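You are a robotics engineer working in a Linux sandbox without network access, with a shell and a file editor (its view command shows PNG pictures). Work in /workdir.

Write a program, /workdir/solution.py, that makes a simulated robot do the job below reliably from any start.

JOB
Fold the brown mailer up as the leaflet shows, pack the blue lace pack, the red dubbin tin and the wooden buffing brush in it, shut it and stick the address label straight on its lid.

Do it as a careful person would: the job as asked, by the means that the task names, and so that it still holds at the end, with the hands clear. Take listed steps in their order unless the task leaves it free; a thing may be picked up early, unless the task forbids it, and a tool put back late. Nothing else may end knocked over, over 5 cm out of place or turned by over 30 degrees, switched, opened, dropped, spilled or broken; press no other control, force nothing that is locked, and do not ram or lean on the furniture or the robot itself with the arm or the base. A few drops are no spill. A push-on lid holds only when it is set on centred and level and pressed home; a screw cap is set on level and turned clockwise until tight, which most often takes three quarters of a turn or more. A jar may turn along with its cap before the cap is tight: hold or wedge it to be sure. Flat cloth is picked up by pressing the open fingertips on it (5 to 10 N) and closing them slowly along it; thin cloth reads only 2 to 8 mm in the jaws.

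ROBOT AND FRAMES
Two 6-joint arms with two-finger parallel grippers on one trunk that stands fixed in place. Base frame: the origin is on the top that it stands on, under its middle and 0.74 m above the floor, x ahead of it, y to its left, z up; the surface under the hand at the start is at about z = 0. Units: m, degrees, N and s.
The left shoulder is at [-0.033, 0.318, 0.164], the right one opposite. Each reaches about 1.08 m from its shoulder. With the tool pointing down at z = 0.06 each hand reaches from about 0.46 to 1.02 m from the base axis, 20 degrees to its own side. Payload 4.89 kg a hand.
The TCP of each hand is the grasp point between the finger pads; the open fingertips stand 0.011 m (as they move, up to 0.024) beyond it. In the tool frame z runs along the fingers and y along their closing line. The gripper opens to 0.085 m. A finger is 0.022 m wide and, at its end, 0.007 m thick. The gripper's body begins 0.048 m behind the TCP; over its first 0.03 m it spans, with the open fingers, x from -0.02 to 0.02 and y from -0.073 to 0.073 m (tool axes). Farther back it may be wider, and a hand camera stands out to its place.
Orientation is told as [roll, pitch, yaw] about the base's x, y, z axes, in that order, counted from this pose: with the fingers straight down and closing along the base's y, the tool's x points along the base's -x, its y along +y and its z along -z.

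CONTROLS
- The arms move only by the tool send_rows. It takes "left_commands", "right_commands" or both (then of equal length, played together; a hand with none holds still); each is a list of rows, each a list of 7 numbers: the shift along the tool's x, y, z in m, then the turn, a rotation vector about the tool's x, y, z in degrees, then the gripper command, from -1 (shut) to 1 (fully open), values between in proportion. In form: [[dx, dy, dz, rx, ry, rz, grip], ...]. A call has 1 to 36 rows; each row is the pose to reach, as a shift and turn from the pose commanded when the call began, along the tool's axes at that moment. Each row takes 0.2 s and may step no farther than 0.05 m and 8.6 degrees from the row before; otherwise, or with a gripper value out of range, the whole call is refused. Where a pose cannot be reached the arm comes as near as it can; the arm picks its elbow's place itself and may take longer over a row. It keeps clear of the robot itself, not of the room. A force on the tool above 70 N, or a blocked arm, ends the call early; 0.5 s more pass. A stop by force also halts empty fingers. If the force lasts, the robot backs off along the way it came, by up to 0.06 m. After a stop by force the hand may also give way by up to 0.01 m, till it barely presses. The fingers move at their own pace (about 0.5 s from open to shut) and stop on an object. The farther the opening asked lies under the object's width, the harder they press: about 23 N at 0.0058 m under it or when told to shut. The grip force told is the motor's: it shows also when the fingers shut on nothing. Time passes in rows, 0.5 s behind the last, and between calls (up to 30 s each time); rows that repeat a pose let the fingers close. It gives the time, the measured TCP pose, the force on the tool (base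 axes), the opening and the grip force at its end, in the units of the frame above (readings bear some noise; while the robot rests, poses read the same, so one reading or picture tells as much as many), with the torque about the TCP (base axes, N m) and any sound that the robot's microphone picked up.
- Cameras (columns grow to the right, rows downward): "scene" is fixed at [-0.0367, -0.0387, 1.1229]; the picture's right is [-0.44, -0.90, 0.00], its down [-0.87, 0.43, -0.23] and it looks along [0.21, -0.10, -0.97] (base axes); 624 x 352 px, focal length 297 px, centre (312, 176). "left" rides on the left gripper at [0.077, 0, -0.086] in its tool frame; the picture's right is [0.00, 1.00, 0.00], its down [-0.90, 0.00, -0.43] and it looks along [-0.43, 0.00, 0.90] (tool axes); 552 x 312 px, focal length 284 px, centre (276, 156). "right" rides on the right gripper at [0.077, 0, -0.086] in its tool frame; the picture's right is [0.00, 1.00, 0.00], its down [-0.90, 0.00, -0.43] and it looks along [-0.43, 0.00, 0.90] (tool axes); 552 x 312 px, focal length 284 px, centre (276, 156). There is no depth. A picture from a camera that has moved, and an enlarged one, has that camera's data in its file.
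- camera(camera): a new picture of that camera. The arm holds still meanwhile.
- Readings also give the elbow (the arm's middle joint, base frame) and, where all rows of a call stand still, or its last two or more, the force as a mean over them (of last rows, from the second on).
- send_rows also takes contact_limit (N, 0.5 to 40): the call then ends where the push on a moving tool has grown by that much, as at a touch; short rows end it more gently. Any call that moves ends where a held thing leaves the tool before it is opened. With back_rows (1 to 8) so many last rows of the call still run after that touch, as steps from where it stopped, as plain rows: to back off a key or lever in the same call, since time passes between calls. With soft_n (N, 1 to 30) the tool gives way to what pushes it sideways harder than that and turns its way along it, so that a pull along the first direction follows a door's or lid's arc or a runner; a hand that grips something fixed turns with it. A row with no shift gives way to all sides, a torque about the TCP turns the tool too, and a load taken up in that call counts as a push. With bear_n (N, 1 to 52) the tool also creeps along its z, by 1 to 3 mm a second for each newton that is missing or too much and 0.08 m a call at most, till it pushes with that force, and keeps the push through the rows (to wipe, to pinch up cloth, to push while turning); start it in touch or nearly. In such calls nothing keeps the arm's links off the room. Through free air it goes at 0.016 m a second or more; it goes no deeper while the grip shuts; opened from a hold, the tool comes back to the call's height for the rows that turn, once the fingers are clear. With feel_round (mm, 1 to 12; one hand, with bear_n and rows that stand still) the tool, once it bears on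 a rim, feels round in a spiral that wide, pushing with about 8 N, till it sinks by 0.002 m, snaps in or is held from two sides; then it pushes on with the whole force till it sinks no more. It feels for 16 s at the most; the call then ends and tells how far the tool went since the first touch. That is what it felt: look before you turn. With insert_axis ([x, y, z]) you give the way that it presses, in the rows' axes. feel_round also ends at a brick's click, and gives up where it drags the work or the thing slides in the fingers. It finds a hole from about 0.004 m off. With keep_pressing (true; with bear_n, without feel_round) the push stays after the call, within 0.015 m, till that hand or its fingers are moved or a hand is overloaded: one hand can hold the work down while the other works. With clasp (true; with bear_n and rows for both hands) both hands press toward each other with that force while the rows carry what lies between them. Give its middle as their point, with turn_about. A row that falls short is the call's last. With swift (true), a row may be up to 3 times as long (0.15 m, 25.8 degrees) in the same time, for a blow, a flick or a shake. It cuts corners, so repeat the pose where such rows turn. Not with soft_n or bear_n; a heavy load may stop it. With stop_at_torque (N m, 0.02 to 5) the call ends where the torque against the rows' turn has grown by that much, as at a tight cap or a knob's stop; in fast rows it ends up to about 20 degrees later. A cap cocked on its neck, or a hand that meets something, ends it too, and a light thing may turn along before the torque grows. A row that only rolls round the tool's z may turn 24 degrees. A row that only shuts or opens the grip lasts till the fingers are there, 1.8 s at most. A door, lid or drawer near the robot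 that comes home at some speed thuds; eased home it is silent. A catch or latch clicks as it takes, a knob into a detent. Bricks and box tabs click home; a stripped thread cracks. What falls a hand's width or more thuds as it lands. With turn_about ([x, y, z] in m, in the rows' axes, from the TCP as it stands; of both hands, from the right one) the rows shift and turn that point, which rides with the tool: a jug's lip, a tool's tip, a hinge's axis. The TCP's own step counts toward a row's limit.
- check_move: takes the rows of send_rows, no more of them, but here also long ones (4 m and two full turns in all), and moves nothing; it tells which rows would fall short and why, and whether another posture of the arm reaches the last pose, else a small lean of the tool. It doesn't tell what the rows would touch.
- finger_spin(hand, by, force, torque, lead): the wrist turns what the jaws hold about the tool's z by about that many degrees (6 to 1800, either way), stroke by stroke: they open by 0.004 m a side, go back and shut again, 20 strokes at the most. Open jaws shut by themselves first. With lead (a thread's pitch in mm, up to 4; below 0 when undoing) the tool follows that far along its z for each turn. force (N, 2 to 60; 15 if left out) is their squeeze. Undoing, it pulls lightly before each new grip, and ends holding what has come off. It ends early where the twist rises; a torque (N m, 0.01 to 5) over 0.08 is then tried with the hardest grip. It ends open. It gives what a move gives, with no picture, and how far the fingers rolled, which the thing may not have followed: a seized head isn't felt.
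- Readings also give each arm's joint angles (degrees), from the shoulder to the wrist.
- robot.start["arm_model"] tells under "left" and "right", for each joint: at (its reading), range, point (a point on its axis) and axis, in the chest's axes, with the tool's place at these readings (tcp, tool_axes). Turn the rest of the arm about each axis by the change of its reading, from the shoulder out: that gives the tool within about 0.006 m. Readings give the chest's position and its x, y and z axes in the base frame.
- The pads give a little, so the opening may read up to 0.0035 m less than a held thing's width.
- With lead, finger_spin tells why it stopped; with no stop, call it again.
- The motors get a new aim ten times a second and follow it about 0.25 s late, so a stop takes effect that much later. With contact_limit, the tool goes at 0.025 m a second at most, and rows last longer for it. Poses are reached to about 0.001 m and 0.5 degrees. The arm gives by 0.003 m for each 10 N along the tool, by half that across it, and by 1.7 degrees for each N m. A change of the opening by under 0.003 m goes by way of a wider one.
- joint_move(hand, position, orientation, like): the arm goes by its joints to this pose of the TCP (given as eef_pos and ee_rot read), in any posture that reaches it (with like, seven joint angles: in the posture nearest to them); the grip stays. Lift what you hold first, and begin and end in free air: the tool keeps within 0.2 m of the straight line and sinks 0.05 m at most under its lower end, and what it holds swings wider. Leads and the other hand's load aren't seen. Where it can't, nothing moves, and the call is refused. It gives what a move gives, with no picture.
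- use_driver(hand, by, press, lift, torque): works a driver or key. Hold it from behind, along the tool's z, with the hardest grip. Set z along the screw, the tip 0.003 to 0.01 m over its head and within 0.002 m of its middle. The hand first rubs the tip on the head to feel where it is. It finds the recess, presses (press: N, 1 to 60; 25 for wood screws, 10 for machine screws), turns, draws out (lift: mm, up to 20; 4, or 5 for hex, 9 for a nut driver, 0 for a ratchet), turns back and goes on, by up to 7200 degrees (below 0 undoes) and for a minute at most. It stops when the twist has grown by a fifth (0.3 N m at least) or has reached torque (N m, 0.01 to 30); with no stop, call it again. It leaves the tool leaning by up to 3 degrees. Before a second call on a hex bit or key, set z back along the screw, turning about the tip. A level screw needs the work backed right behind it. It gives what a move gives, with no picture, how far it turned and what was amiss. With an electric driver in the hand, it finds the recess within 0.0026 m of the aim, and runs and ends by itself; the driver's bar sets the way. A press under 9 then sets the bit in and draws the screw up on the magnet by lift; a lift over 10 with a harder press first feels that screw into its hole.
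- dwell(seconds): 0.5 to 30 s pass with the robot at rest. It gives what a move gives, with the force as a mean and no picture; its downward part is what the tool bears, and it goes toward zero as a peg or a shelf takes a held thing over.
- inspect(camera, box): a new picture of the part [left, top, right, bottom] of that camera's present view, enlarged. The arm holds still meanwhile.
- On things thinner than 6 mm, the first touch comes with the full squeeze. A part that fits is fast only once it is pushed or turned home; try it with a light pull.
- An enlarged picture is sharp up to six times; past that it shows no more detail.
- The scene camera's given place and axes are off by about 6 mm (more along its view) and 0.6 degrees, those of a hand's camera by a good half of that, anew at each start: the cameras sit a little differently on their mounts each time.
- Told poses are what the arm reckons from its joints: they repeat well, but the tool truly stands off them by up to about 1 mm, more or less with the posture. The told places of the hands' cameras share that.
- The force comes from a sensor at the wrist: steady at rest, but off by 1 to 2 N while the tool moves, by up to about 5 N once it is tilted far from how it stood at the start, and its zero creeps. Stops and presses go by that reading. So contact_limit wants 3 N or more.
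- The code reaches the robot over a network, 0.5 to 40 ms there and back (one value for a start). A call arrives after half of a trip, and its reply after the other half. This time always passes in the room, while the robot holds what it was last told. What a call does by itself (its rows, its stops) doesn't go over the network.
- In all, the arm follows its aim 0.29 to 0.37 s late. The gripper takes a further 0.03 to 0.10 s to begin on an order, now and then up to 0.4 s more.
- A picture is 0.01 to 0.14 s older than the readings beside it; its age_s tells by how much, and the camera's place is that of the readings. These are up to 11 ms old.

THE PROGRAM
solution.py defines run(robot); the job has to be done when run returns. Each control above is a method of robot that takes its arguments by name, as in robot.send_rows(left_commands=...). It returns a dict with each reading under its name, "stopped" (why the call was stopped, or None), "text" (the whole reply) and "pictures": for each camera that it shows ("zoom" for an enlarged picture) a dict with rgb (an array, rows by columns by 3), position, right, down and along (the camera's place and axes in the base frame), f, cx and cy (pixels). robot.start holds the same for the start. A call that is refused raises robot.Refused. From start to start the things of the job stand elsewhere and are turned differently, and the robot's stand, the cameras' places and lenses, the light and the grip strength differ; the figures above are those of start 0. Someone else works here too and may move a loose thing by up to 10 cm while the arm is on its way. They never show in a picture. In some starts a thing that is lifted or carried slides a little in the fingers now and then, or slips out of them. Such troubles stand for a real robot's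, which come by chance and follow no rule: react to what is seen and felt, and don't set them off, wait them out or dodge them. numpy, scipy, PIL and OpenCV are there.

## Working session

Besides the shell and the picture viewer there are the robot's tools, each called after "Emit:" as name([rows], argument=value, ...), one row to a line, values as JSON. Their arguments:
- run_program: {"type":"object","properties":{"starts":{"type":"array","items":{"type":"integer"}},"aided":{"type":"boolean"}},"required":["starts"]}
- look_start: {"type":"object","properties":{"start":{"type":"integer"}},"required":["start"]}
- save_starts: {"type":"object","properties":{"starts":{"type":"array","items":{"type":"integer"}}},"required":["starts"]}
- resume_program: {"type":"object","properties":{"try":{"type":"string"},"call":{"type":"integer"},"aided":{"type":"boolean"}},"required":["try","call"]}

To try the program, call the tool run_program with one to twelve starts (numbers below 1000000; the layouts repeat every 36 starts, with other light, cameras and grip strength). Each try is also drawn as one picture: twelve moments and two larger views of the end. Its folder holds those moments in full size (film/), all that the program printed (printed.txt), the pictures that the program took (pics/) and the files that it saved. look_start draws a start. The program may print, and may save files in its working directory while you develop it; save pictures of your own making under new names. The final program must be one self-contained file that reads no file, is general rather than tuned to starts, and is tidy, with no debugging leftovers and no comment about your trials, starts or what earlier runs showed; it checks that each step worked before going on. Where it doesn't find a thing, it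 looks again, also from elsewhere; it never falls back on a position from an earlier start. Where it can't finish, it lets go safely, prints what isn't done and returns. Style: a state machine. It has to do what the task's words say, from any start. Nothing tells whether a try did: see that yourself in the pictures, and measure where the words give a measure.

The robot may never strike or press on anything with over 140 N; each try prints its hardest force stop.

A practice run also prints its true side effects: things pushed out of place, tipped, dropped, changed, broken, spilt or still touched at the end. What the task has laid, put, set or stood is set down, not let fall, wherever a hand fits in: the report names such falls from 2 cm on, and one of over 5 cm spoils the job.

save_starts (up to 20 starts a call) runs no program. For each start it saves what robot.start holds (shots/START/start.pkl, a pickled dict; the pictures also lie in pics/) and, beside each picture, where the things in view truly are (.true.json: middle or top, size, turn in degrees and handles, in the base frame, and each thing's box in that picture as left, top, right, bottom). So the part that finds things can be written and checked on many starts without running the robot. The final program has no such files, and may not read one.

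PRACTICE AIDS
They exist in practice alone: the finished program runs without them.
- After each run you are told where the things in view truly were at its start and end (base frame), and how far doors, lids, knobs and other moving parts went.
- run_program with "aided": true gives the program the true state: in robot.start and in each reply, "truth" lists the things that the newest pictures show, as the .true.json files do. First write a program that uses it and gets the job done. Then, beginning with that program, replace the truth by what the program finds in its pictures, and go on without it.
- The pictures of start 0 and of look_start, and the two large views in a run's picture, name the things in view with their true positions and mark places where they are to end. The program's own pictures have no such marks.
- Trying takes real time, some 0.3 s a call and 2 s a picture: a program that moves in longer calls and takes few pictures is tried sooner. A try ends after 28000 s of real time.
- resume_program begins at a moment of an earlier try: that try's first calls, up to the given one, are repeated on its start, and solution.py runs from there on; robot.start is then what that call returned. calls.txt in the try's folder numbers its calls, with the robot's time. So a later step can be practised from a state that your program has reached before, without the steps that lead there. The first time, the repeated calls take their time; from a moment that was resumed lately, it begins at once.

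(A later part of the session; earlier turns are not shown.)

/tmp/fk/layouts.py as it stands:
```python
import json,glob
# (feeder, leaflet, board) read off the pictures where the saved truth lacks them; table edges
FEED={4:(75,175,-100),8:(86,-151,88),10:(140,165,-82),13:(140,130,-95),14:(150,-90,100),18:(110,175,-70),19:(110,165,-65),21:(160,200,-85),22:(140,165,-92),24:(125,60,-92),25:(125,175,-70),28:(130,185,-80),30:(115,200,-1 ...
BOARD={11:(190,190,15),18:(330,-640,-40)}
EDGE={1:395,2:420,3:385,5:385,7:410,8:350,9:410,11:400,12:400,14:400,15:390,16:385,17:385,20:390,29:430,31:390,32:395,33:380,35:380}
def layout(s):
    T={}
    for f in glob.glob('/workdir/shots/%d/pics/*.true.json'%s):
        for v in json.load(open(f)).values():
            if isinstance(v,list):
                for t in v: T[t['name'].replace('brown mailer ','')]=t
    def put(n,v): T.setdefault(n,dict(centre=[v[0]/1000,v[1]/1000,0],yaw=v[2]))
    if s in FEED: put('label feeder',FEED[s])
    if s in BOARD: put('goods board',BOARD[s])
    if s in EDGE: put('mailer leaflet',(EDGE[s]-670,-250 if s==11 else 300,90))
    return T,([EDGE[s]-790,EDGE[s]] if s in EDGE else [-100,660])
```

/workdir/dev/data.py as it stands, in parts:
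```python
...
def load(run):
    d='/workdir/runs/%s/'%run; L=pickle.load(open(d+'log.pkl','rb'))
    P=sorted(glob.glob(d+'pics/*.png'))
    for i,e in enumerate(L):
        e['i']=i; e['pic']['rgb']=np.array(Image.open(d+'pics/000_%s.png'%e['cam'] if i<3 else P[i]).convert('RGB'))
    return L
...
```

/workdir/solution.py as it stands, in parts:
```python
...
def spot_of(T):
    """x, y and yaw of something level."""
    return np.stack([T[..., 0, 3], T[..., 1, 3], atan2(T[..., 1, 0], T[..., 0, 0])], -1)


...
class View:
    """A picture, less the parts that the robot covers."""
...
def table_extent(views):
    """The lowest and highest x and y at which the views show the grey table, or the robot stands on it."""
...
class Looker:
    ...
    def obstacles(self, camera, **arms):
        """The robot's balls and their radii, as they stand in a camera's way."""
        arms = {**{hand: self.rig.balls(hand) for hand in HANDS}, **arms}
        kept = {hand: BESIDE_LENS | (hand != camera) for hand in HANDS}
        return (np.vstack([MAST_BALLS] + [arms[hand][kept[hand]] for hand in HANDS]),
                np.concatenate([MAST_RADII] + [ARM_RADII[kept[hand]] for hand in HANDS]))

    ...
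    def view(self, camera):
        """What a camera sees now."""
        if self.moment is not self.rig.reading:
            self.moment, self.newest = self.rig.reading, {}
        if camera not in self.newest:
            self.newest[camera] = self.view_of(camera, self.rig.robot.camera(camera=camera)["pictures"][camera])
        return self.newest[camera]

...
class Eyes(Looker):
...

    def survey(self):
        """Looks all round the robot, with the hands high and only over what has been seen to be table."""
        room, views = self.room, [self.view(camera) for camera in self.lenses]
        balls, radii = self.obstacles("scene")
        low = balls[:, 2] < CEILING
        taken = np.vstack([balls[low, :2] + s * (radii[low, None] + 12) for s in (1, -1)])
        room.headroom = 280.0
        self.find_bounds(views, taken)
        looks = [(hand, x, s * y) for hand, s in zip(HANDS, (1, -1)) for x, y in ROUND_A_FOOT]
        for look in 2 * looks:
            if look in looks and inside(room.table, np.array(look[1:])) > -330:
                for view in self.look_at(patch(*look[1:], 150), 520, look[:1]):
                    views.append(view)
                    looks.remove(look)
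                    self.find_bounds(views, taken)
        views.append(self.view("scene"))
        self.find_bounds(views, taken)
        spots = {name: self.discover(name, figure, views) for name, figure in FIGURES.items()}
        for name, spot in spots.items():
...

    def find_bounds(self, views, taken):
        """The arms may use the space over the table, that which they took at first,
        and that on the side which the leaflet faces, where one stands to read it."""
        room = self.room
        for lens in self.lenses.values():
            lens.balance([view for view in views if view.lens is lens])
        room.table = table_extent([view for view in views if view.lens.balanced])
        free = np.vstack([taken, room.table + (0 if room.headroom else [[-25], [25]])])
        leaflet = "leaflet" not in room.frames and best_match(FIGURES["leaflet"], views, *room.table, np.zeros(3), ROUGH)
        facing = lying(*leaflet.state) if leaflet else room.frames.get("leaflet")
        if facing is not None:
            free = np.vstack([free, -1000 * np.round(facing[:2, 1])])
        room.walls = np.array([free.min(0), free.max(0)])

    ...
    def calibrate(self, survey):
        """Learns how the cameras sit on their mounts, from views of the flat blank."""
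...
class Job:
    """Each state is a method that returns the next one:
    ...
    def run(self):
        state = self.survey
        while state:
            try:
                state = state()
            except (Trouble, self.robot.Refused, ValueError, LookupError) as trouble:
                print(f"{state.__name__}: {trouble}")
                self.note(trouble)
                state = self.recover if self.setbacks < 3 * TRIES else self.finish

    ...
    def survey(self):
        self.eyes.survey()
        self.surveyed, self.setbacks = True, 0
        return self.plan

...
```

```bash
cd /workdir; cat > /tmp/w.py <<'E'
import sys,pickle,glob,json; sys.path.insert(0,'/workdir')
import numpy as np, solution as S
class R:
    Refused=Exception
r=R(); r.start=pickle.load(open('shots/295/start.pkl','rb'))
j=S.Job(r); e=j.eyes; room=j.room
views=[e.view(c) for c in e.lenses]
balls,radii=e.obstacles("scene"); low=balls[:,2]<S.CEILING
taken=np.vstack([balls[low,:2]+s*(radii[low,None]+12) for s in (1,-1)])
room.headroom=280.; e.find_bounds(views,taken)
print('taken',taken.min(0),taken.max(0),'table',room.table.tolist(),'walls',room.walls.tolist())
for v in views: print(v.lens.name,v.lens.balanced,v.lens.white,S.table_extent([v]).tolist())
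from PIL import Image
for n in ('003','005','008'):
    p=json.load(open(f'runs/115_start295/pics/{n}_left.json')); p['rgb']=np.array(Image.open(f'runs/115_start295/pics/{n}_left.png').convert('RGB'))
    views.append(S.View(e.lenses['left'],p,np.array([[0,0,5000.]]),np.array([1.]))); e.find_bounds(views,taken)
    print(n,room.table.tolist(),room.walls.tolist(),e.lenses['left'].white)
v=[v for v in views if v.lens.name=='left'][0]
for u,w in ((300,60),(430,60),(490,60),(520,120),(480,170)): print(u,w,v.logs[w,u].round(),(-np.diff(v.logs[w-4:w+4,u-4:u+4].mean((0,1)))-v.lens.white).round(1))
E
python /tmp/w.py; grep -n '"grey"' solution.py; awk '/^def colour_votes/,/^def [a-bd-z]/' solution.py; grep -n "def colour" -A22 solution.py | head -60; grep -n "walls" solution.py; grep -n "the arm stopped" -B22 -A6 solution.py; cd dev; head -30 layouts.py | cut -c1-200; ls *.pkl *.json 2>/dev/null
```

```text
taken [-132.025 -498.   ] [549.25445557 858.59997559] table [[-455.0, -490.0], [405.0, 1090.0]] walls [[-455.0, -498.0], [1000.0, 1090.0]]
scene True [0.88757324 0.72558594] [[-455.0, -490.0], [405.0, 1090.0]]
right False [2. 2.] [[-20.0, -490.0], [130.0, 490.0]]
left False [2. 2.] [[-20.0, -490.0], [130.0, 490.0]]
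003 [[-485.0, -590.0], [405.0, 1090.0]] [[-485.0, -590.0], [549.2544555664062, 1090.0]] [-3.2962646 -1.8944092]
005 [[-400.0, -590.0], [395.0, 1090.0]] [[-400.0, -590.0], [549.2544555664062, 1090.0]] [-3.3208618 -1.882019 ]
008 [[-400.0, -590.0], [395.0, 1090.0]] [[-400.0, -590.0], [549.2544555664062, 1090.0]] [-3.3112488 -1.8765869]
300 60 [514. 516. 517.] [0.7 1.4]
430 60 [503. 505. 505.] [1.  2.2]
490 60 [506. 508. 501.] [2.5 8. ]
520 120 [506. 506. 499.] [2.3 8.3]
480 170 [517. 517. 511.] [2.2 8.5]
1735:    "grey": lambda view, red, yellow, warmth: ramp(np.hypot(cv2.blur(red, (5, 5)) / 2, cv2.blur(yellow, (5, 5))), 4.5, 1.5),
1950:        votes = [vote * (view.logs.max(2, keepdims=True) < 552) for view, vote in zip(views, colour_votes(views, "grey"))]
def colour_votes(views, colour):
    return [np.dstack([(2 * view.colour(colour) - 1) * view.open, view.open]) for view in views]


def table_extent(views):
1810:    def colour(self, name):
1811-        """How much each pixel looks like this colour, from 0 to 1."""
1812-        white, image = self.colours.get(name, (None, None))
1813-        if white is not self.lens.white:
1814-            white, image = self.colours[name] = self.lens.white, COLOURS[name](self, *self.tints())
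1815-        return image
1816-
1817-    def flattened(self, image, corner, step, size):
1818-        """An image of this view, laid on a level grid (rows along x) that begins at a corner."""
1819-        inward = inv(self.eye())
1820-        plane = np.column_stack([step * inward[:3, 1], step * inward[:3, 0], apply(inward, corner)])
1821-        to_pixels = np.array([(self.f, 0, self.centre[0]), (0, self.f, self.centre[1]), Z]) @ plane
1822-        flat = cv2.warpPerspective(image, to_pixels, tuple(size[::-1]), flags=cv2.INTER_LINEAR | cv2.WARP_INVERSE_MAP)
1823-        flat[np.add.outer(plane[2, 1] * np.arange(size[0]), plane[2, 0] * np.arange(size[1])) + plane[2, 2] < 30] = 0
1824-        return flat
1825-
1826-
1827-def sample(image, pixels):
1828-    return cv2.remap(image, np.float32(pixels), None, cv2.INTER_LINEAR)
1829-
1830-
1831-def slab(outline, low, high):
1832-    """The faces of an upright prism."""
--
1942:def colour_votes(views, colour):
1943-    return [np.dstack([(2 * view.colour(colour) - 1) * view.open, view.open]) for view in views]
1944-
1945-
1946-def table_extent(views):
1947-    """The lowest and highest x and y at which the views show the grey table, or the robot stands on it."""
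1948-    corner, step, extent = np.array([-800.0, -1600.0]), 5, np.array([(-20.0, -490.0), (130.0, 490.0)])
1949-    if views:
1950-        votes = [vote * (view.logs.max(2, keepdims=True) < 552) for view, vote in zip(views, colour_votes(views, "grey"))]
1951-        grey = np.uint8(mosaic(views, votes, (*corner, 0), step, (360, 640))[0] > 0.1)
1952-        grey = cv2.morphologyEx(grey, cv2.MORPH_OPEN, np.ones((9, 9)))
1953-        for axis in (0, 1):
1954-            span = [*extent[:, axis], *(corner[axis] + step * np.flatnonzero(grey.sum(1 - axis) * step > 160))]
1955-            extent[:, axis] = min(span), max(span)
1956-    return extent
1957-
1958-
1959-def clutter(views, table, known):
1960-    """Blocks for the coloured things on the table that are none of those known, given as sets of points."""
1961-    votes, step, blocks = colour_votes(views, "vivid"), 10, {}
1962-    for view, vote in zip(views, votes):
1963-        hulls = [points[cv2.convexHull(np.float32(view.pixels(points)[0]), returnPoints=False)[:, 0]] for points in known]
1964-        vote *= 1 - cv2.dilate(view.silhouette(hulls), np.ones((7, 7)))[..., None]
692:    the two walls together, so that the tabs do not jam on the floor."""
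906:        self.walls = np.zeros((2, 2))  # the same for the space that the arms may use
940:        """An arm's distance from itself, the walls, the table and all that stands on it but the mailer."""
942:        gaps = np.minimum(box_distance(boxes, balls), inside(self.walls, balls))
981:        gap = np.minimum(np.where(gap > 0, gap + 5, -10), inside(self.walls, points).min(-1))
2250:        room.walls = np.array([free.min(0), free.max(0)])
2353:        """Whether one of the goods lies in the mailer. The walls may hide a part of it, and all the colour
2672:        rig.loads[hand] = balls, 20 + 0.09 * rim[:, 1], self.room.walls + [[50], [-50]]
1490-                        for hand, keys in rows.items())
1491-            commands = {f"{hand}_commands": self.commands(hand, keys[:count]) for hand, keys in rows.items()}
1492-            self.reading = self.robot.send_rows(**commands, **options)
1493-            self.heard += self.reading.get("heard", "")
1494-            stopped = self.reading["stopped"] or next(
1495-                (text for name, text in self.reading.items() if "out of reach" in name), None)
1496-            if stopped:
1497-                return self.go_on(stopped, rows, count, options)
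1498-            rows = {hand: keys[count:] for hand, keys in rows.items()}
1499-        return False
1500-
1501-    def go_on(self, stopped, rows, count, options):
1502-        """Deals with a call that ended early. Card that springs off the fingers ends one, and
1503-        so does a row that falls a little short: after these the rows go on."""
1504-        idle = {hand: [(self.aim[hand], self.gap[hand])] for hand in HANDS if hand not in rows}
1505-        self.aim.update({hand: self.at(hand) for hand in (HANDS if self.reading["stopped"] else rows)})
1506-        if "as was asked" in stopped:
1507-            return True
1508-        sprung = "left the tool" in stopped
1509-        if sprung and any(hand in self.loads for hand in rows):
1510-            raise Trouble("what the hand held has slipped out")
1511-        if not sprung and not is_slight(stopped):
1512:            raise (Cramped if "short by" in stopped else Trouble)(f"the arm stopped: {stopped}")
1513-        if any(norm(keys[0][0][:3, 3] - self.aim[hand][:3, 3]) > 2 for hand, keys in idle.items()):
1514-            self.move(idle, 60)
1515-        done = int(re.search(r"\d+|$", stopped)[0] or count) - sprung
1516-        rest = {hand: keys[done:] for hand, keys in rows.items()}
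1517-        self.gap.update({hand: keys[0][1] for hand, keys in rest.items() if keys})
1518-        return self.move(rest, 245, **options)
import json,glob,numpy as np
# (feeder, leaflet, board) read off the pictures where the saved truth lacks them; table edges
FEED={4:(88,142,-108),8:(86,-151,88),10:(140,165,-82),13:(140,130,-95),14:(150,-90,100),18:(110,175,-70),19:(110,165,-65),21:(160,200,-85),22:(140,165,-92),24:(125,60,-92),25:(125,175,-70),28:(130,185
BOARD={0:(150,-680,90),24:(130,-740,60),11:(190,190,15),18:(330,-640,-40)}
EDGE={1:395,2:420,3:385,5:385,7:410,8:350,9:410,11:400,12:400,14:400,15:390,16:385,17:385,20:390,29:430,31:390,32:395,33:380,35:380}
def layout(s):
    T={}
    for f in sum((glob.glob('/workdir/shots/%d/pics/*.true.json'%k) for k in range(s,200,36)),[]):
        for v in json.load(open(f)).values():
            if isinstance(v,list):
                for t in v: T[t['name'].replace('brown mailer ','')]=t
    def put(n,v): T.setdefault(n,dict(guess=1,centre=[v[0]/1000,v[1]/1000,0],yaw=v[2]))
    if 'address label' in T and 'label feeder' not in T:
        t=T['address label']; a=np.radians(t['yaw']); T['label feeder']=dict(centre=[t['centre'][0]-.0363*np.sin(a),t['centre'][1]+.0363*np.cos(a),0],yaw=t['yaw'])
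    if s in FEED: put('label feeder',FEED[s])
    if s in BOARD: put('goods board',BOARD[s])
    if s in LEAF: x,y,a=LEAF[s]; put('mailer leaflet',(x-96*np.sin(np.radians(a)),y+96*np.cos(np.radians(a)),a))
    x0=(-470 if s in(8,32,35) else -420) if s in EDGE else (-140 if s in (4,18,19,22,25,30) else -90)
    y0=END[s]-2000*(s in EDGE)
    table=np.array([[x0,y0],[x0+810,y0+2000]],float)
    walls=table+[[-25,-25],[25,25]]; walls[int(s in EDGE),0]=1000 if s in EDGE else -1000
    return T,(table,walls)
LEAF={1:(-191,271,91),2:(-164,235,80),3:(-171,350,80),5:(-157,394,84),7:(-155,279,95),8:(-196,220,78),9:(-167,344,90),11:(-177,-213,92),12:(-162,366,86),14:(-198,295,93),15:(-178,360,103),16:(-161,248
END=dict(enumerate([-925,1020,1020,1120,-975,1120,-1025,1020,970,1070,-925,520,1120,-1025,1020,1120,1020,1070,-975,-975,1020,-925,-975,-925,-1025,-975,-1275,-1025,-925,1120,-875,1070,970,1020,-925,970
probe.pkl
probe2.pkl
```

```bash
cd /workdir; python - <<'E'
s=open('dev/sol_v4.py').read()
def sub(a,b,n=1):
    global s
    assert s.count(a)==n,(a,s.count(a)); s=s.replace(a,b)
sub('def table_extent(views):','def table_extent(views, level=0):')
sub('(*corner, 0), step, (360, 640))','(*corner, level), step, (360, 640))')
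sub('''    def survey(self):
        """Looks all round the robot, with the hands high and only over what has been seen to be table."""
''','''    def survey(self, margin):
        """Looks all round the robot, with the hands high and `margin` inside what has been seen to be table."""
''')
sub('''        room.headroom = 280.0
        self.find_bounds(views, taken)
''','''        room.headroom = 280.0
        self.find_bounds(views, taken, margin)
''')
sub('''                    self.find_bounds(views, taken)
        views.append(self.view("scene"))
        self.find_bounds(views, taken)
''','''                    self.find_bounds(views, taken, margin)
        views.append(self.view("scene"))
        self.find_bounds(views, taken, margin)
''')
sub('''        self.find_bounds(views, taken)
        self.calibrate(views)
        self.find_bounds(views, taken)
''','''        self.find_bounds(views, taken, margin - 25)
        self.calibrate(views)
        self.find_bounds(views, taken, -25, level=0)
''')
sub('''    def find_bounds(self, views, taken):
        """The arms may use the space over the table, that which they took at first,
        and that on the side which the leaflet faces, where one stands to read it."""
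''','''    def find_bounds(self, views, taken, margin, level=20):
        """The arms may use the space over the table, that which they took at first,
        and that on the side which the leaflet faces, where one stands to read it.
        Until a camera is calibrated, its flat views may put far edges too far out: a higher level draws these in."""
''')
sub('''        room.table = table_extent([view for view in views if view.lens.balanced])
        free = np.vstack([taken, room.table + (0 if room.headroom else [[-25], [25]])])
''','''        balanced = [view for view in views if view.lens.balanced]
        room.table = table_extent(balanced)
        free = np.vstack([taken, np.clip(table_extent(balanced, level), *room.table) + [[margin], [-margin]]])
''')
sub('self.eyes.survey()','self.eyes.survey(40 * min(self.setbacks, 3))')
assert s.count('find_bounds(')==6
open('dev/sol_v5.py','w').write(s)
sub('''        while state:
            try:
''','''        while state:
            if "truth" in self.robot.start and (self.surveyed or self.setbacks > 1):
                return print("probe", self.room.table.tolist(), self.room.walls.round().tolist(),
                             {n: np.round(spot_of(T)).astype(int).tolist() for n, T in {**self.room.frames, "m": self.room.mailer}.items()})
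            try:
''')
open('solution.py','w').write(s)
E
sed -i 's/find_bounds(views,taken)/find_bounds(views,taken,0)/g' /tmp/w.py; python /tmp/w.py | head -7
```

```text
taken [-132.025 -498.   ] [549.25445557 858.59997559] table [[-455.0, -490.0], [405.0, 1090.0]] walls [[-370.0, -498.0], [1000.0, 1005.0]]
scene True [0.88757324 0.72558594] [[-455.0, -490.0], [405.0, 1090.0]]
right False [2. 2.] [[-20.0, -490.0], [130.0, 490.0]]
left False [2. 2.] [[-20.0, -490.0], [130.0, 490.0]]
003 [[-485.0, -590.0], [405.0, 1090.0]] [[-365.0, -530.0], [549.2544555664062, 1005.0]] [-3.2962646 -1.8944092]
005 [[-400.0, -590.0], [395.0, 1090.0]] [[-360.0, -530.0], [549.2544555664062, 1005.0]] [-3.3208618 -1.882019 ]
008 [[-400.0, -590.0], [395.0, 1090.0]] [[-355.0, -530.0], [549.2544555664062, 1005.0]] [-3.3112488 -1.8765869]
```

Emit:
run_program(starts=[295,331,298,299,314,318,323,296,302,308], aided=true)

```text
start 295: the program ran to its end; ended at 108 s after 42 calls; force stops 0; side effects: none; picture: runs/117_start295/film.png
truly, at the start (base frame, m): brown mailer middle [0.21, 0.321, 0.002], turned 77.0 degrees; blue lace pack middle [0.144, 0.82, 0.018], turned 150.0 degrees; brown mailer inside top [0.206, 0.322, 0.003], turned 77.0 degrees; red dubbin tin middle [0.099, 0.741, 0.018], turned 146.0 degrees; wooden buffing brush middle [0.064, 0.658, 0.019], turned 157.0 degrees; address label middle [0.198, -0.07, 0.075], turned 79.0 degrees; brown mailer left front ear middle [0.274, 0.176, 0.002], turned to -0.0 degrees (shut 90.0, open 0.0); brown mailer front wall middle [0.304, 0.298, 0.002], turned to 0.0 degrees (shut 90.0, open 0.0); goods board middle [0.104, 0.739, 0.005], turned 154.0 degrees; brown mailer left wall top middle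 [0.167, 0.142, 0.002], turned to 0.0 degrees (shut 90.0, open 0.0); label feeder middle [0.162, -0.063, 0.038], turned 79.0 degrees; brown mailer left outer wall middle [0.177, 0.183, 0.002], turned to -0.0 degrees (shut 90.0, open 0.0); brown mailer left inner wall middle [0.158, 0.102, 0.002], turned to 0.0 degrees (shut 90.0, open 0.0); brown mailer right inner wall middle [0.262, 0.54, 0.002], turned to 0.0 degrees (shut 90.0, open 0.0); brown mailer right wall top middle [0.252, 0.5, 0.002], turned to 0.0 degrees (shut 90.0, open 0.0)
truly, at the end (base frame, m): brown mailer middle [0.21, 0.321, 0.002], turned 77.0 degrees; blue lace pack middle [0.144, 0.82, 0.018], turned 150.0 degrees; brown mailer inside top [0.206, 0.322, 0.003], turned 77.0 degrees; red dubbin tin middle [0.099, 0.741, 0.018], turned 146.0 degrees; wooden buffing brush middle [0.064, 0.658, 0.019], turned 157.0 degrees; address label middle [0.198, -0.07, 0.075], turned 79.0 degrees; brown mailer back wall middle [0.115, 0.344, 0.002], turned to -0.0 degrees (shut 90.0, open 0.0); brown mailer right back ear middle [0.146, 0.466, 0.002], turned to 0.0 degrees (shut 90.0, open 0.0); brown mailer right outer wall middle [0.243, 0.459, 0.002], turned to -0.0 degrees (shut 90.0, open 0.0); brown mailer front wall middle [0.304, 0.298, 0.002], turned to 0.0 degrees (shut 90.0, open 0.0); brown mailer left back ear middle [0.087, 0.22, 0.002], turned to 0.0 degrees (shut 90.0, open 0.0); brown mailer lid middle [0.022, 0.366, 0.002], turned to -0.0 degrees (shut 90.0, open 0.0); brown mailer left outer wall middle [0.177, 0.183, 0.002], turned to -0.0 degrees (shut 90.0, open 0.0); brown mailer right front ear middle [0.333, 0.422, 0.002], turned to -0.0 degrees (shut 90.0, open 0.0); brown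 mailer right wall top middle [0.252, 0.5, 0.002], turned to 0.0 degrees (shut 90.0, open 0.0); brown mailer right lid wing middle [0.05, 0.483, 0.002], turned to 0.0 degrees (shut 90.0, open 0.0)
truly, parts that move: brown mailer left front ear turns from 90 (shut) to 0 (open) degrees: -0 at the start, -0 to -0 on the way, -0 at the end; brown mailer front wall turns from 90 (shut) to 0 (open) degrees: 0 at the start, 0 to 0 on the way, 0 at the end; brown mailer left wall top turns from 90 (shut) to 0 (open) degrees: 0 at the start, 0 to 0 on the way, 0 at the end; brown mailer left outer wall turns from 90 (shut) to 0 (open) degrees: -0 at the start, -0 to -0 on the way, -0 at the end; brown mailer left inner wall turns from 90 (shut) to 0 (open) degrees: 0 at the start, 0 to 0 on the way, 0 at the end; brown mailer right inner wall turns from 90 (shut) to 0 (open) degrees: 0 at the start, 0 to 0 on the way, 0 at the end; brown mailer right wall top turns from 90 (shut) to 0 (open) degrees: 0 at the start, 0 to 0 on the way, 0 at the end; brown mailer right front ear turns from 90 (shut) to 0 (open) degrees: -0 at the start, -0 to -0 on the way, -0 at the end
probe [[-415.0, -970.0], [400.0, 990.0]] [[-440.0, -995.0], [1000.0, 1015.0]] {'leaflet': [-156, 280, 96], 'board': [105, 739, 154], 'feeder': [199, -68, 78], 'label': [199, -68, 78], 'lace pack': [143, 821, 60], 'dubbin tin': [100, 739, -7], 'buffing brush': [64, 659, 67], 'm': [209, 321, 77]}

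start 331: the program ran to its end; ended at 109 s after 42 calls; force stops 0; side effects: none; picture: runs/117_start331/film.png
truly, at the start (base frame, m): brown mailer middle [0.21, 0.321, 0.002], turned 77.0 degrees; blue lace pack middle [0.144, 0.82, 0.018], turned 150.0 degrees; brown mailer inside top [0.206, 0.322, 0.003], turned 77.0 degrees; red dubbin tin middle [0.1, 0.741, 0.018], turned 146.0 degrees; address label middle [0.198, -0.07, 0.075], turned 78.0 degrees; goods board middle [0.104, 0.739, 0.005], turned 154.0 degrees; brown mailer right inner wall middle [0.262, 0.54, 0.002], turned to 0.0 degrees (shut 90.0, open 0.0); brown mailer left front ear middle [0.274, 0.176, 0.002], turned to -0.0 degrees (shut 90.0, open 0.0); brown mailer right wall top middle [0.252, 0.5, 0.002], turned to 0.0 degrees (shut 90.0, open 0.0); label feeder middle [0.162, -0.063, 0.038], turned 78.0 degrees; brown mailer right outer wall middle [0.243, 0.459, 0.002], turned to -0.0 degrees (shut 90.0, open 0.0); brown mailer front wall middle [0.304, 0.298, 0.002], turned to 0.0 degrees (shut 90.0, open 0.0); brown mailer left inner wall middle [0.158, 0.102, 0.002], turned to 0.0 degrees (shut 90.0, open 0.0); brown mailer left wall top middle [0.167, 0.142, 0.002], turned to 0.0 degrees (shut 90.0, open 0.0)
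truly, at the end (base frame, m): brown mailer middle [0.21, 0.321, 0.002], turned 77.0 degrees; blue lace pack middle [0.144, 0.82, 0.018], turned 150.0 degrees; brown mailer inside top [0.206, 0.322, 0.003], turned 77.0 degrees; red dubbin tin middle [0.1, 0.741, 0.018], turned 146.0 degrees; wooden buffing brush middle [0.064, 0.658, 0.019], turned 157.0 degrees; address label middle [0.198, -0.07, 0.075], turned 78.0 degrees; brown mailer back wall middle [0.115, 0.343, 0.002], turned to -0.0 degrees (shut 90.0, open 0.0); brown mailer right back ear middle [0.146, 0.466, 0.002], turned to 0.0 degrees (shut 90.0, open 0.0); brown mailer right outer wall middle [0.243, 0.459, 0.002], turned to -0.0 degrees (shut 90.0, open 0.0); brown mailer front wall middle [0.304, 0.298, 0.002], turned to 0.0 degrees (shut 90.0, open 0.0); brown mailer left back ear middle [0.087, 0.22, 0.002], turned to 0.0 degrees (shut 90.0, open 0.0); brown mailer lid middle [0.022, 0.366, 0.002], turned to -0.0 degrees (shut 90.0, open 0.0); brown mailer left outer wall middle [0.177, 0.183, 0.002], turned to -0.0 degrees (shut 90.0, open 0.0); brown mailer right front ear middle [0.333, 0.422, 0.002], turned to -0.0 degrees (shut 90.0, open 0.0); brown mailer right wall top middle [0.252, 0.5, 0.002], turned to 0.0 degrees (shut 90.0, open 0.0); brown mailer right lid wing middle [0.05, 0.483, 0.002], turned to 0.0 degrees (shut 90.0, open 0.0)
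truly, parts that move: brown mailer right inner wall turns from 90 (shut) to 0 (open) degrees: 0 at the start, 0 to 0 on the way, 0 at the end; brown mailer left front ear turns from 90 (shut) to 0 (open) degrees: -0 at the start, -0 to -0 on the way, -0 at the end; brown mailer right wall top turns from 90 (shut) to 0 (open) degrees: 0 at the start, 0 to 0 on the way, 0 at the end; brown mailer right outer wall turns from 90 (shut) to 0 (open) degrees: -0 at the start, -0 to -0 on the way, -0 at the end; brown mailer front wall turns from 90 (shut) to 0 (open) degrees: 0 at the start, 0 to 0 on the way, 0 at the end; brown mailer left inner wall turns from 90 (shut) to 0 (open) degrees: 0 at the start, 0 to 0 on the way, 0 at the end; brown mailer left wall top turns from 90 (shut) to 0 (open) degrees: 0 at the start, 0 to 0 on the way, 0 at the end; brown mailer right front ear turns from 90 (shut) to 0 (open) degrees: -0 at the start, -0 to -0 on the way, -0 at the end
probe [[-420.0, -970.0], [390.0, 1015.0]] [[-445.0, -995.0], [1000.0, 1040.0]] {'leaflet': [-156, 280, 96], 'board': [105, 738, 154], 'feeder': [200, -70, 78], 'label': [200, -70, 78], 'lace pack': [143, 819, 60], 'dubbin tin': [100, 739, -10], 'buffing brush': [65, 658, 67], 'm': [210, 321, 77]}

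start 298: the program ran to its end; ended at 111 s after 44 calls; force stops 0; side effects: none; picture: runs/117_start298/film.png
truly, at the start (base frame, m): brown mailer middle [0.13, -0.205, 0.002], turned -122.0 degrees; blue lace pack middle [0.414, -0.576, 0.018], turned 102.0 degrees; brown mailer inside top [0.134, -0.208, 0.003], turned -122.0 degrees; red dubbin tin middle [0.326, -0.595, 0.018], turned 98.0 degrees; wooden buffing brush middle [0.24, -0.625, 0.019], turned 109.0 degrees; address label middle [0.097, 0.149, 0.075], turned -82.0 degrees; mailer leaflet middle [0.549, -0.173, 0.133], turned -96.0 degrees; brown mailer left lid wing middle [0.358, -0.204, 0.002], turned to 0.0 degrees (shut 90.0, open 0.0); brown mailer left back ear middle [0.278, -0.148, 0.002], turned to 0.0 degrees (shut 90.0, open 0.0); brown mailer left inner wall middle [0.248, -0.014, 0.002], turned to 0.0 degrees (shut 90.0, open 0.0); brown mailer left wall top middle [0.227, -0.049, 0.002], turned to 0.0 degrees (shut 90.0, open 0.0); brown mailer left outer wall middle [0.205, -0.085, 0.002], turned to -0.0 degrees (shut 90.0, open 0.0); brown mailer lid middle [0.295, -0.307, 0.002], turned to -0.0 degrees (shut 90.0, open 0.0); goods board middle [0.327, -0.6, 0.005], turned 106.0 degrees; brown mailer tuck flap middle [0.373, -0.355, 0.002], turned to -0.0 degrees (shut 90.0, open 0.0); brown mailer back wall middle [0.213, -0.257, 0.002], turned to -0.0 degrees (shut 90.0, open 0.0)
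truly, at the end (base frame, m): brown mailer middle [0.13, -0.205, 0.002], turned -122.0 degrees; blue lace pack middle [0.414, -0.576, 0.018], turned 102.0 degrees; brown mailer inside top [0.134, -0.208, 0.003], turned -122.0 degrees; address label middle [0.097, 0.149, 0.075], turned -82.0 degrees; brown mailer back wall middle [0.213, -0.257, 0.002], turned to -0.0 degrees (shut 90.0, open 0.0); brown mailer right back ear middle [0.146, -0.364, 0.002], turned to 0.0 degrees (shut 90.0, open 0.0); brown mailer lid middle [0.295, -0.307, 0.002], turned to -0.0 degrees (shut 90.0, open 0.0); brown mailer right outer wall middle [0.056, -0.326, 0.002], turned to -0.0 degrees (shut 90.0, open 0.0); brown mailer left back ear middle [0.278, -0.148, 0.002], turned to 0.0 degrees (shut 90.0, open 0.0); brown mailer front wall middle [0.047, -0.154, 0.002], turned to 0.0 degrees (shut 90.0, open 0.0); brown mailer right lid wing middle [0.231, -0.41, 0.002], turned to 0.0 degrees (shut 90.0, open 0.0); brown mailer left outer wall middle [0.205, -0.085, 0.002], turned to -0.0 degrees (shut 90.0, open 0.0); brown mailer right wall top middle [0.034, -0.362, 0.002], turned to 0.0 degrees (shut 90.0, open 0.0); brown mailer left lid wing middle [0.358, -0.204, 0.002], turned to 0.0 degrees (shut 90.0, open 0.0); brown mailer right front ear middle [-0.018, -0.263, 0.002], turned to -0.0 degrees (shut 90.0, open 0.0); brown mailer left wall top middle [0.227, -0.049, 0.002], turned to 0.0 degrees (shut 90.0, open 0.0)
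truly, parts that move: brown mailer left lid wing turns from 90 (shut) to 0 (open) degrees: 0 at the start, 0 to 0 on the way, 0 at the end; brown mailer left back ear turns from 90 (shut) to 0 (open) degrees: 0 at the start, 0 to 0 on the way, 0 at the end; brown mailer left inner wall turns from 90 (shut) to 0 (open) degrees: 0 at the start, 0 to 0 on the way, 0 at the end; brown mailer left wall top turns from 90 (shut) to 0 (open) degrees: 0 at the start, 0 to 0 on the way, 0 at the end; brown mailer left outer wall turns from 90 (shut) to 0 (open) degrees: -0 at the start, -0 to -0 on the way, -0 at the end; brown mailer lid turns from 90 (shut) to 0 (open) degrees: -0 at the start, -0 to -0 on the way, -0 at the end; brown mailer tuck flap turns from 90 (shut) to 0 (open) degrees: -0 at the start, -0 to -0 on the way, -0 at the end; brown mailer back wall turns from 90 (shut) to 0 (open) degrees: -0 at the start, -0 to -0 on the way, -0 at the end
probe [[-95.0, -920.0], [715.0, 1020.0]] [[-1000.0, -945.0], [740.0, 1045.0]] {'leaflet': [453, -162, -96], 'board': [328, -600, 106], 'feeder': [98, 150, -82], 'label': [98, 150, -82], 'lace pack': [413, -576, 11], 'dubbin tin': [327, -595, -13], 'buffing brush': [240, -625, 18], 'm': [130, -206, -122]}

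start 299: the program ran to its end; ended at 91 s after 35 calls; force stops 0; side effects: none; picture: runs/117_start299/film.png
truly, at the start (base frame, m): brown mailer middle [0.183, -0.243, 0.002], turned 114.0 degrees; blue lace pack middle [0.174, 0.279, 0.018], turned -168.0 degrees; brown mailer inside top [0.179, -0.245, 0.003], turned 114.0 degrees; red dubbin tin middle [0.194, 0.192, 0.018], turned -172.0 degrees; wooden buffing brush middle [0.224, 0.106, 0.019], turned -161.0 degrees; address label middle [0.221, -0.58, 0.075], turned 83.0 degrees; brown mailer left inner wall middle [0.273, -0.449, 0.002], turned to 0.0 degrees (shut 90.0, open 0.0); label feeder middle [0.185, -0.576, 0.038], turned 83.0 degrees; brown mailer left wall top middle [0.257, -0.411, 0.002], turned to 0.0 degrees (shut 90.0, open 0.0); brown mailer right front ear middle [0.22, -0.089, 0.002], turned to -0.0 degrees (shut 90.0, open 0.0); brown mailer front wall middle [0.272, -0.204, 0.002], turned to 0.0 degrees (shut 90.0, open 0.0); brown mailer left outer wall middle [0.24, -0.373, 0.002], turned to -0.0 degrees (shut 90.0, open 0.0); brown mailer left front ear middle [0.322, -0.32, 0.002], turned to -0.0 degrees (shut 90.0, open 0.0); brown mailer left back ear middle [0.146, -0.398, 0.002], turned to 0.0 degrees (shut 90.0, open 0.0); brown mailer right outer wall middle [0.125, -0.113, 0.002], turned to -0.0 degrees (shut 90.0, open 0.0); goods board middle [0.199, 0.193, 0.005], turned -164.0 degrees
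truly, at the end (base frame, m): brown mailer middle [0.183, -0.243, 0.002], turned 114.0 degrees; blue lace pack middle [0.174, 0.279, 0.018], turned -168.0 degrees; brown mailer inside top [0.179, -0.245, 0.003], turned 114.0 degrees; red dubbin tin middle [0.194, 0.192, 0.018], turned -172.0 degrees; wooden buffing brush middle [0.224, 0.106, 0.019], turned -161.0 degrees; address label middle [0.221, -0.58, 0.075], turned 83.0 degrees; brown mailer back wall middle [0.093, -0.283, 0.002], turned to -0.0 degrees (shut 90.0, open 0.0); brown mailer right back ear middle [0.044, -0.166, 0.002], turned to 0.0 degrees (shut 90.0, open 0.0); brown mailer lid middle [0.006, -0.321, 0.002], turned to -0.0 degrees (shut 90.0, open 0.0); brown mailer left back ear middle [0.146, -0.398, 0.002], turned to 0.0 degrees (shut 90.0, open 0.0); brown mailer right outer wall middle [0.125, -0.113, 0.002], turned to -0.0 degrees (shut 90.0, open 0.0); brown mailer right lid wing middle [-0.043, -0.21, 0.002], turned to 0.0 degrees (shut 90.0, open 0.0); brown mailer front wall middle [0.272, -0.204, 0.002], turned to 0.0 degrees (shut 90.0, open 0.0); brown mailer left outer wall middle [0.24, -0.373, 0.002], turned to -0.0 degrees (shut 90.0, open 0.0); brown mailer right wall top middle [0.109, -0.075, 0.002], turned to 0.0 degrees (shut 90.0, open 0.0); brown mailer tuck flap middle [-0.079, -0.358, 0.002], turned to -0.0 degrees (shut 90.0, open 0.0)
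truly, parts that move: brown mailer left inner wall turns from 90 (shut) to 0 (open) degrees: 0 at the start, 0 to 0 on the way, 0 at the end; brown mailer left wall top turns from 90 (shut) to 0 (open) degrees: 0 at the start, 0 to 0 on the way, 0 at the end; brown mailer right front ear turns from 90 (shut) to 0 (open) degrees: -0 at the start, -0 to -0 on the way, -0 at the end; brown mailer front wall turns from 90 (shut) to 0 (open) degrees: 0 at the start, 0 to 0 on the way, 0 at the end; brown mailer left outer wall turns from 90 (shut) to 0 (open) degrees: -0 at the start, -0 to -0 on the way, -0 at the end; brown mailer left front ear turns from 90 (shut) to 0 (open) degrees: -0 at the start, -0 to -0 on the way, -0 at the end; brown mailer left back ear turns from 90 (shut) to 0 (open) degrees: 0 at the start, 0 to 0 on the way, 0 at the end; brown mailer right outer wall turns from 90 (shut) to 0 (open) degrees: -0 at the start, -0 to -0 on the way, -0 at the end
probe [[-420.0, -1185.0], [390.0, 520.0]] [[-445.0, -1210.0], [1000.0, 545.0]] {'leaflet': [-168, -195, 92], 'board': [199, 193, 16], 'feeder': [223, -580, 83], 'label': [223, -580, 83], 'lace pack': [174, 280, 103], 'dubbin tin': [194, 192, -12], 'buffing brush': [225, 105, 110], 'm': [183, -244, 114]}

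start 314: the program ran to its end; ended at 73 s after 28 calls; force stops 0; side effects: none; picture: runs/117_start314/film.png
truly, at the start (base frame, m): brown mailer middle [0.053, -0.673, 0.002], turned -96.0 degrees; blue lace pack middle [0.348, -0.928, 0.018], turned 103.0 degrees; brown mailer inside top [0.057, -0.674, 0.003], turned -96.0 degrees; red dubbin tin middle [0.26, -0.949, 0.018], turned 99.0 degrees; wooden buffing brush middle [0.175, -0.979, 0.019], turned 110.0 degrees; address label middle [0.138, -0.174, 0.075], turned -117.0 degrees; goods board middle [0.261, -0.954, 0.005], turned 107.0 degrees; brown mailer right lid wing middle [0.232, -0.815, 0.002], turned to 0.0 degrees (shut 90.0, open 0.0); brown mailer tuck flap middle [0.337, -0.705, 0.002], turned to -0.0 degrees (shut 90.0, open 0.0); brown mailer right back ear middle [0.135, -0.81, 0.002], turned to 0.0 degrees (shut 90.0, open 0.0); brown mailer lid middle [0.246, -0.695, 0.002], turned to -0.0 degrees (shut 90.0, open 0.0); label feeder middle [0.171, -0.191, 0.038], turned -117.0 degrees; brown mailer back wall middle [0.15, -0.684, 0.002], turned to -0.0 degrees (shut 90.0, open 0.0); brown mailer right wall top middle [0.033, -0.856, 0.002], turned to 0.0 degrees (shut 90.0, open 0.0); brown mailer right inner wall middle [0.028, -0.897, 0.002], turned to 0.0 degrees (shut 90.0, open 0.0); brown mailer right outer wall middle [0.037, -0.814, 0.002], turned to -0.0 degrees (shut 90.0, open 0.0)
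truly, at the end (base frame, m): brown mailer middle [0.053, -0.673, 0.002], turned -96.0 degrees; blue lace pack middle [0.348, -0.928, 0.018], turned 103.0 degrees; brown mailer inside top [0.057, -0.674, 0.003], turned -96.0 degrees; red dubbin tin middle [0.26, -0.949, 0.018], turned 99.0 degrees; wooden buffing brush middle [0.175, -0.979, 0.019], turned 110.0 degrees; address label middle [0.138, -0.174, 0.075], turned -117.0 degrees; brown mailer back wall middle [0.15, -0.684, 0.002], turned to -0.0 degrees (shut 90.0, open 0.0); brown mailer lid middle [0.246, -0.695, 0.002], turned to -0.0 degrees (shut 90.0, open 0.0); brown mailer right back ear middle [0.135, -0.81, 0.002], turned to 0.0 degrees (shut 90.0, open 0.0); brown mailer left back ear middle [0.163, -0.558, 0.002], turned to 0.0 degrees (shut 90.0, open 0.0); brown mailer right outer wall middle [0.037, -0.814, 0.002], turned to -0.0 degrees (shut 90.0, open 0.0); brown mailer left outer wall middle [0.069, -0.532, 0.002], turned to -0.0 degrees (shut 90.0, open 0.0); brown mailer right lid wing middle [0.232, -0.815, 0.002], turned to 0.0 degrees (shut 90.0, open 0.0); brown mailer left lid wing middle [0.259, -0.575, 0.002], turned to 0.0 degrees (shut 90.0, open 0.0); brown mailer front wall middle [-0.043, -0.662, 0.002], turned to 0.0 degrees (shut 90.0, open 0.0); brown mailer right wall top middle [0.033, -0.856, 0.002], turned to 0.0 degrees (shut 90.0, open 0.0)
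truly, parts that move: brown mailer right lid wing turns from 90 (shut) to 0 (open) degrees: 0 at the start, 0 to 0 on the way, 0 at the end; brown mailer tuck flap turns from 90 (shut) to 0 (open) degrees: -0 at the start, -0 to -0 on the way, -0 at the end; brown mailer right back ear turns from 90 (shut) to 0 (open) degrees: 0 at the start, 0 to 0 on the way, 0 at the end; brown mailer lid turns from 90 (shut) to 0 (open) degrees: -0 at the start, -0 to -0 on the way, -0 at the end; brown mailer back wall turns from 90 (shut) to 0 (open) degrees: -0 at the start, -0 to -0 on the way, -0 at the end; brown mailer right wall top turns from 90 (shut) to 0 (open) degrees: 0 at the start, 0 to 0 on the way, 0 at the end; brown mailer right inner wall turns from 90 (shut) to 0 (open) degrees: 0 at the start, 0 to 0 on the way, 0 at the end; brown mailer right outer wall turns from 90 (shut) to 0 (open) degrees: -0 at the start, -0 to -0 on the way, -0 at the end
probe [[-90.0, -1290.0], [715.0, 665.0]] [[-1000.0, -1315.0], [740.0, 690.0]] {'leaflet': [472, -566, -98], 'board': [262, -953, 107], 'feeder': [138, -175, -117], 'label': [138, -175, -117], 'lace pack': [349, -928, 12], 'dubbin tin': [261, -949, -1], 'buffing brush': [173, -979, 20], 'm': [54, -674, -96]}

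start 318: the program ran to its end; ended at 115 s after 39 calls; force stops 0; side effects: none; picture: runs/117_start318/film.png
truly, at the start (base frame, m): brown mailer middle [0.014, -0.224, 0.002], turned -70.0 degrees; blue lace pack middle [0.257, -0.444, 0.018], turned -104.0 degrees; brown mailer inside top [0.017, -0.222, 0.003], turned -70.0 degrees; red dubbin tin middle [0.345, -0.465, 0.018], turned -108.0 degrees; wooden buffing brush middle [0.434, -0.476, 0.019], turned -97.0 degrees; address label middle [0.09, 0.25, 0.075], turned -124.0 degrees; mailer leaflet middle [0.511, -0.131, 0.133], turned -105.0 degrees; brown mailer tuck flap middle [0.283, -0.128, 0.002], turned to -0.0 degrees (shut 90.0, open 0.0); goods board middle [0.346, -0.46, 0.005], turned -100.0 degrees; brown mailer right lid wing middle [0.236, -0.273, 0.002], turned to 0.0 degrees (shut 90.0, open 0.0); brown mailer lid middle [0.196, -0.159, 0.002], turned to -0.0 degrees (shut 90.0, open 0.0); brown mailer left lid wing middle [0.155, -0.045, 0.002], turned to 0.0 degrees (shut 90.0, open 0.0)
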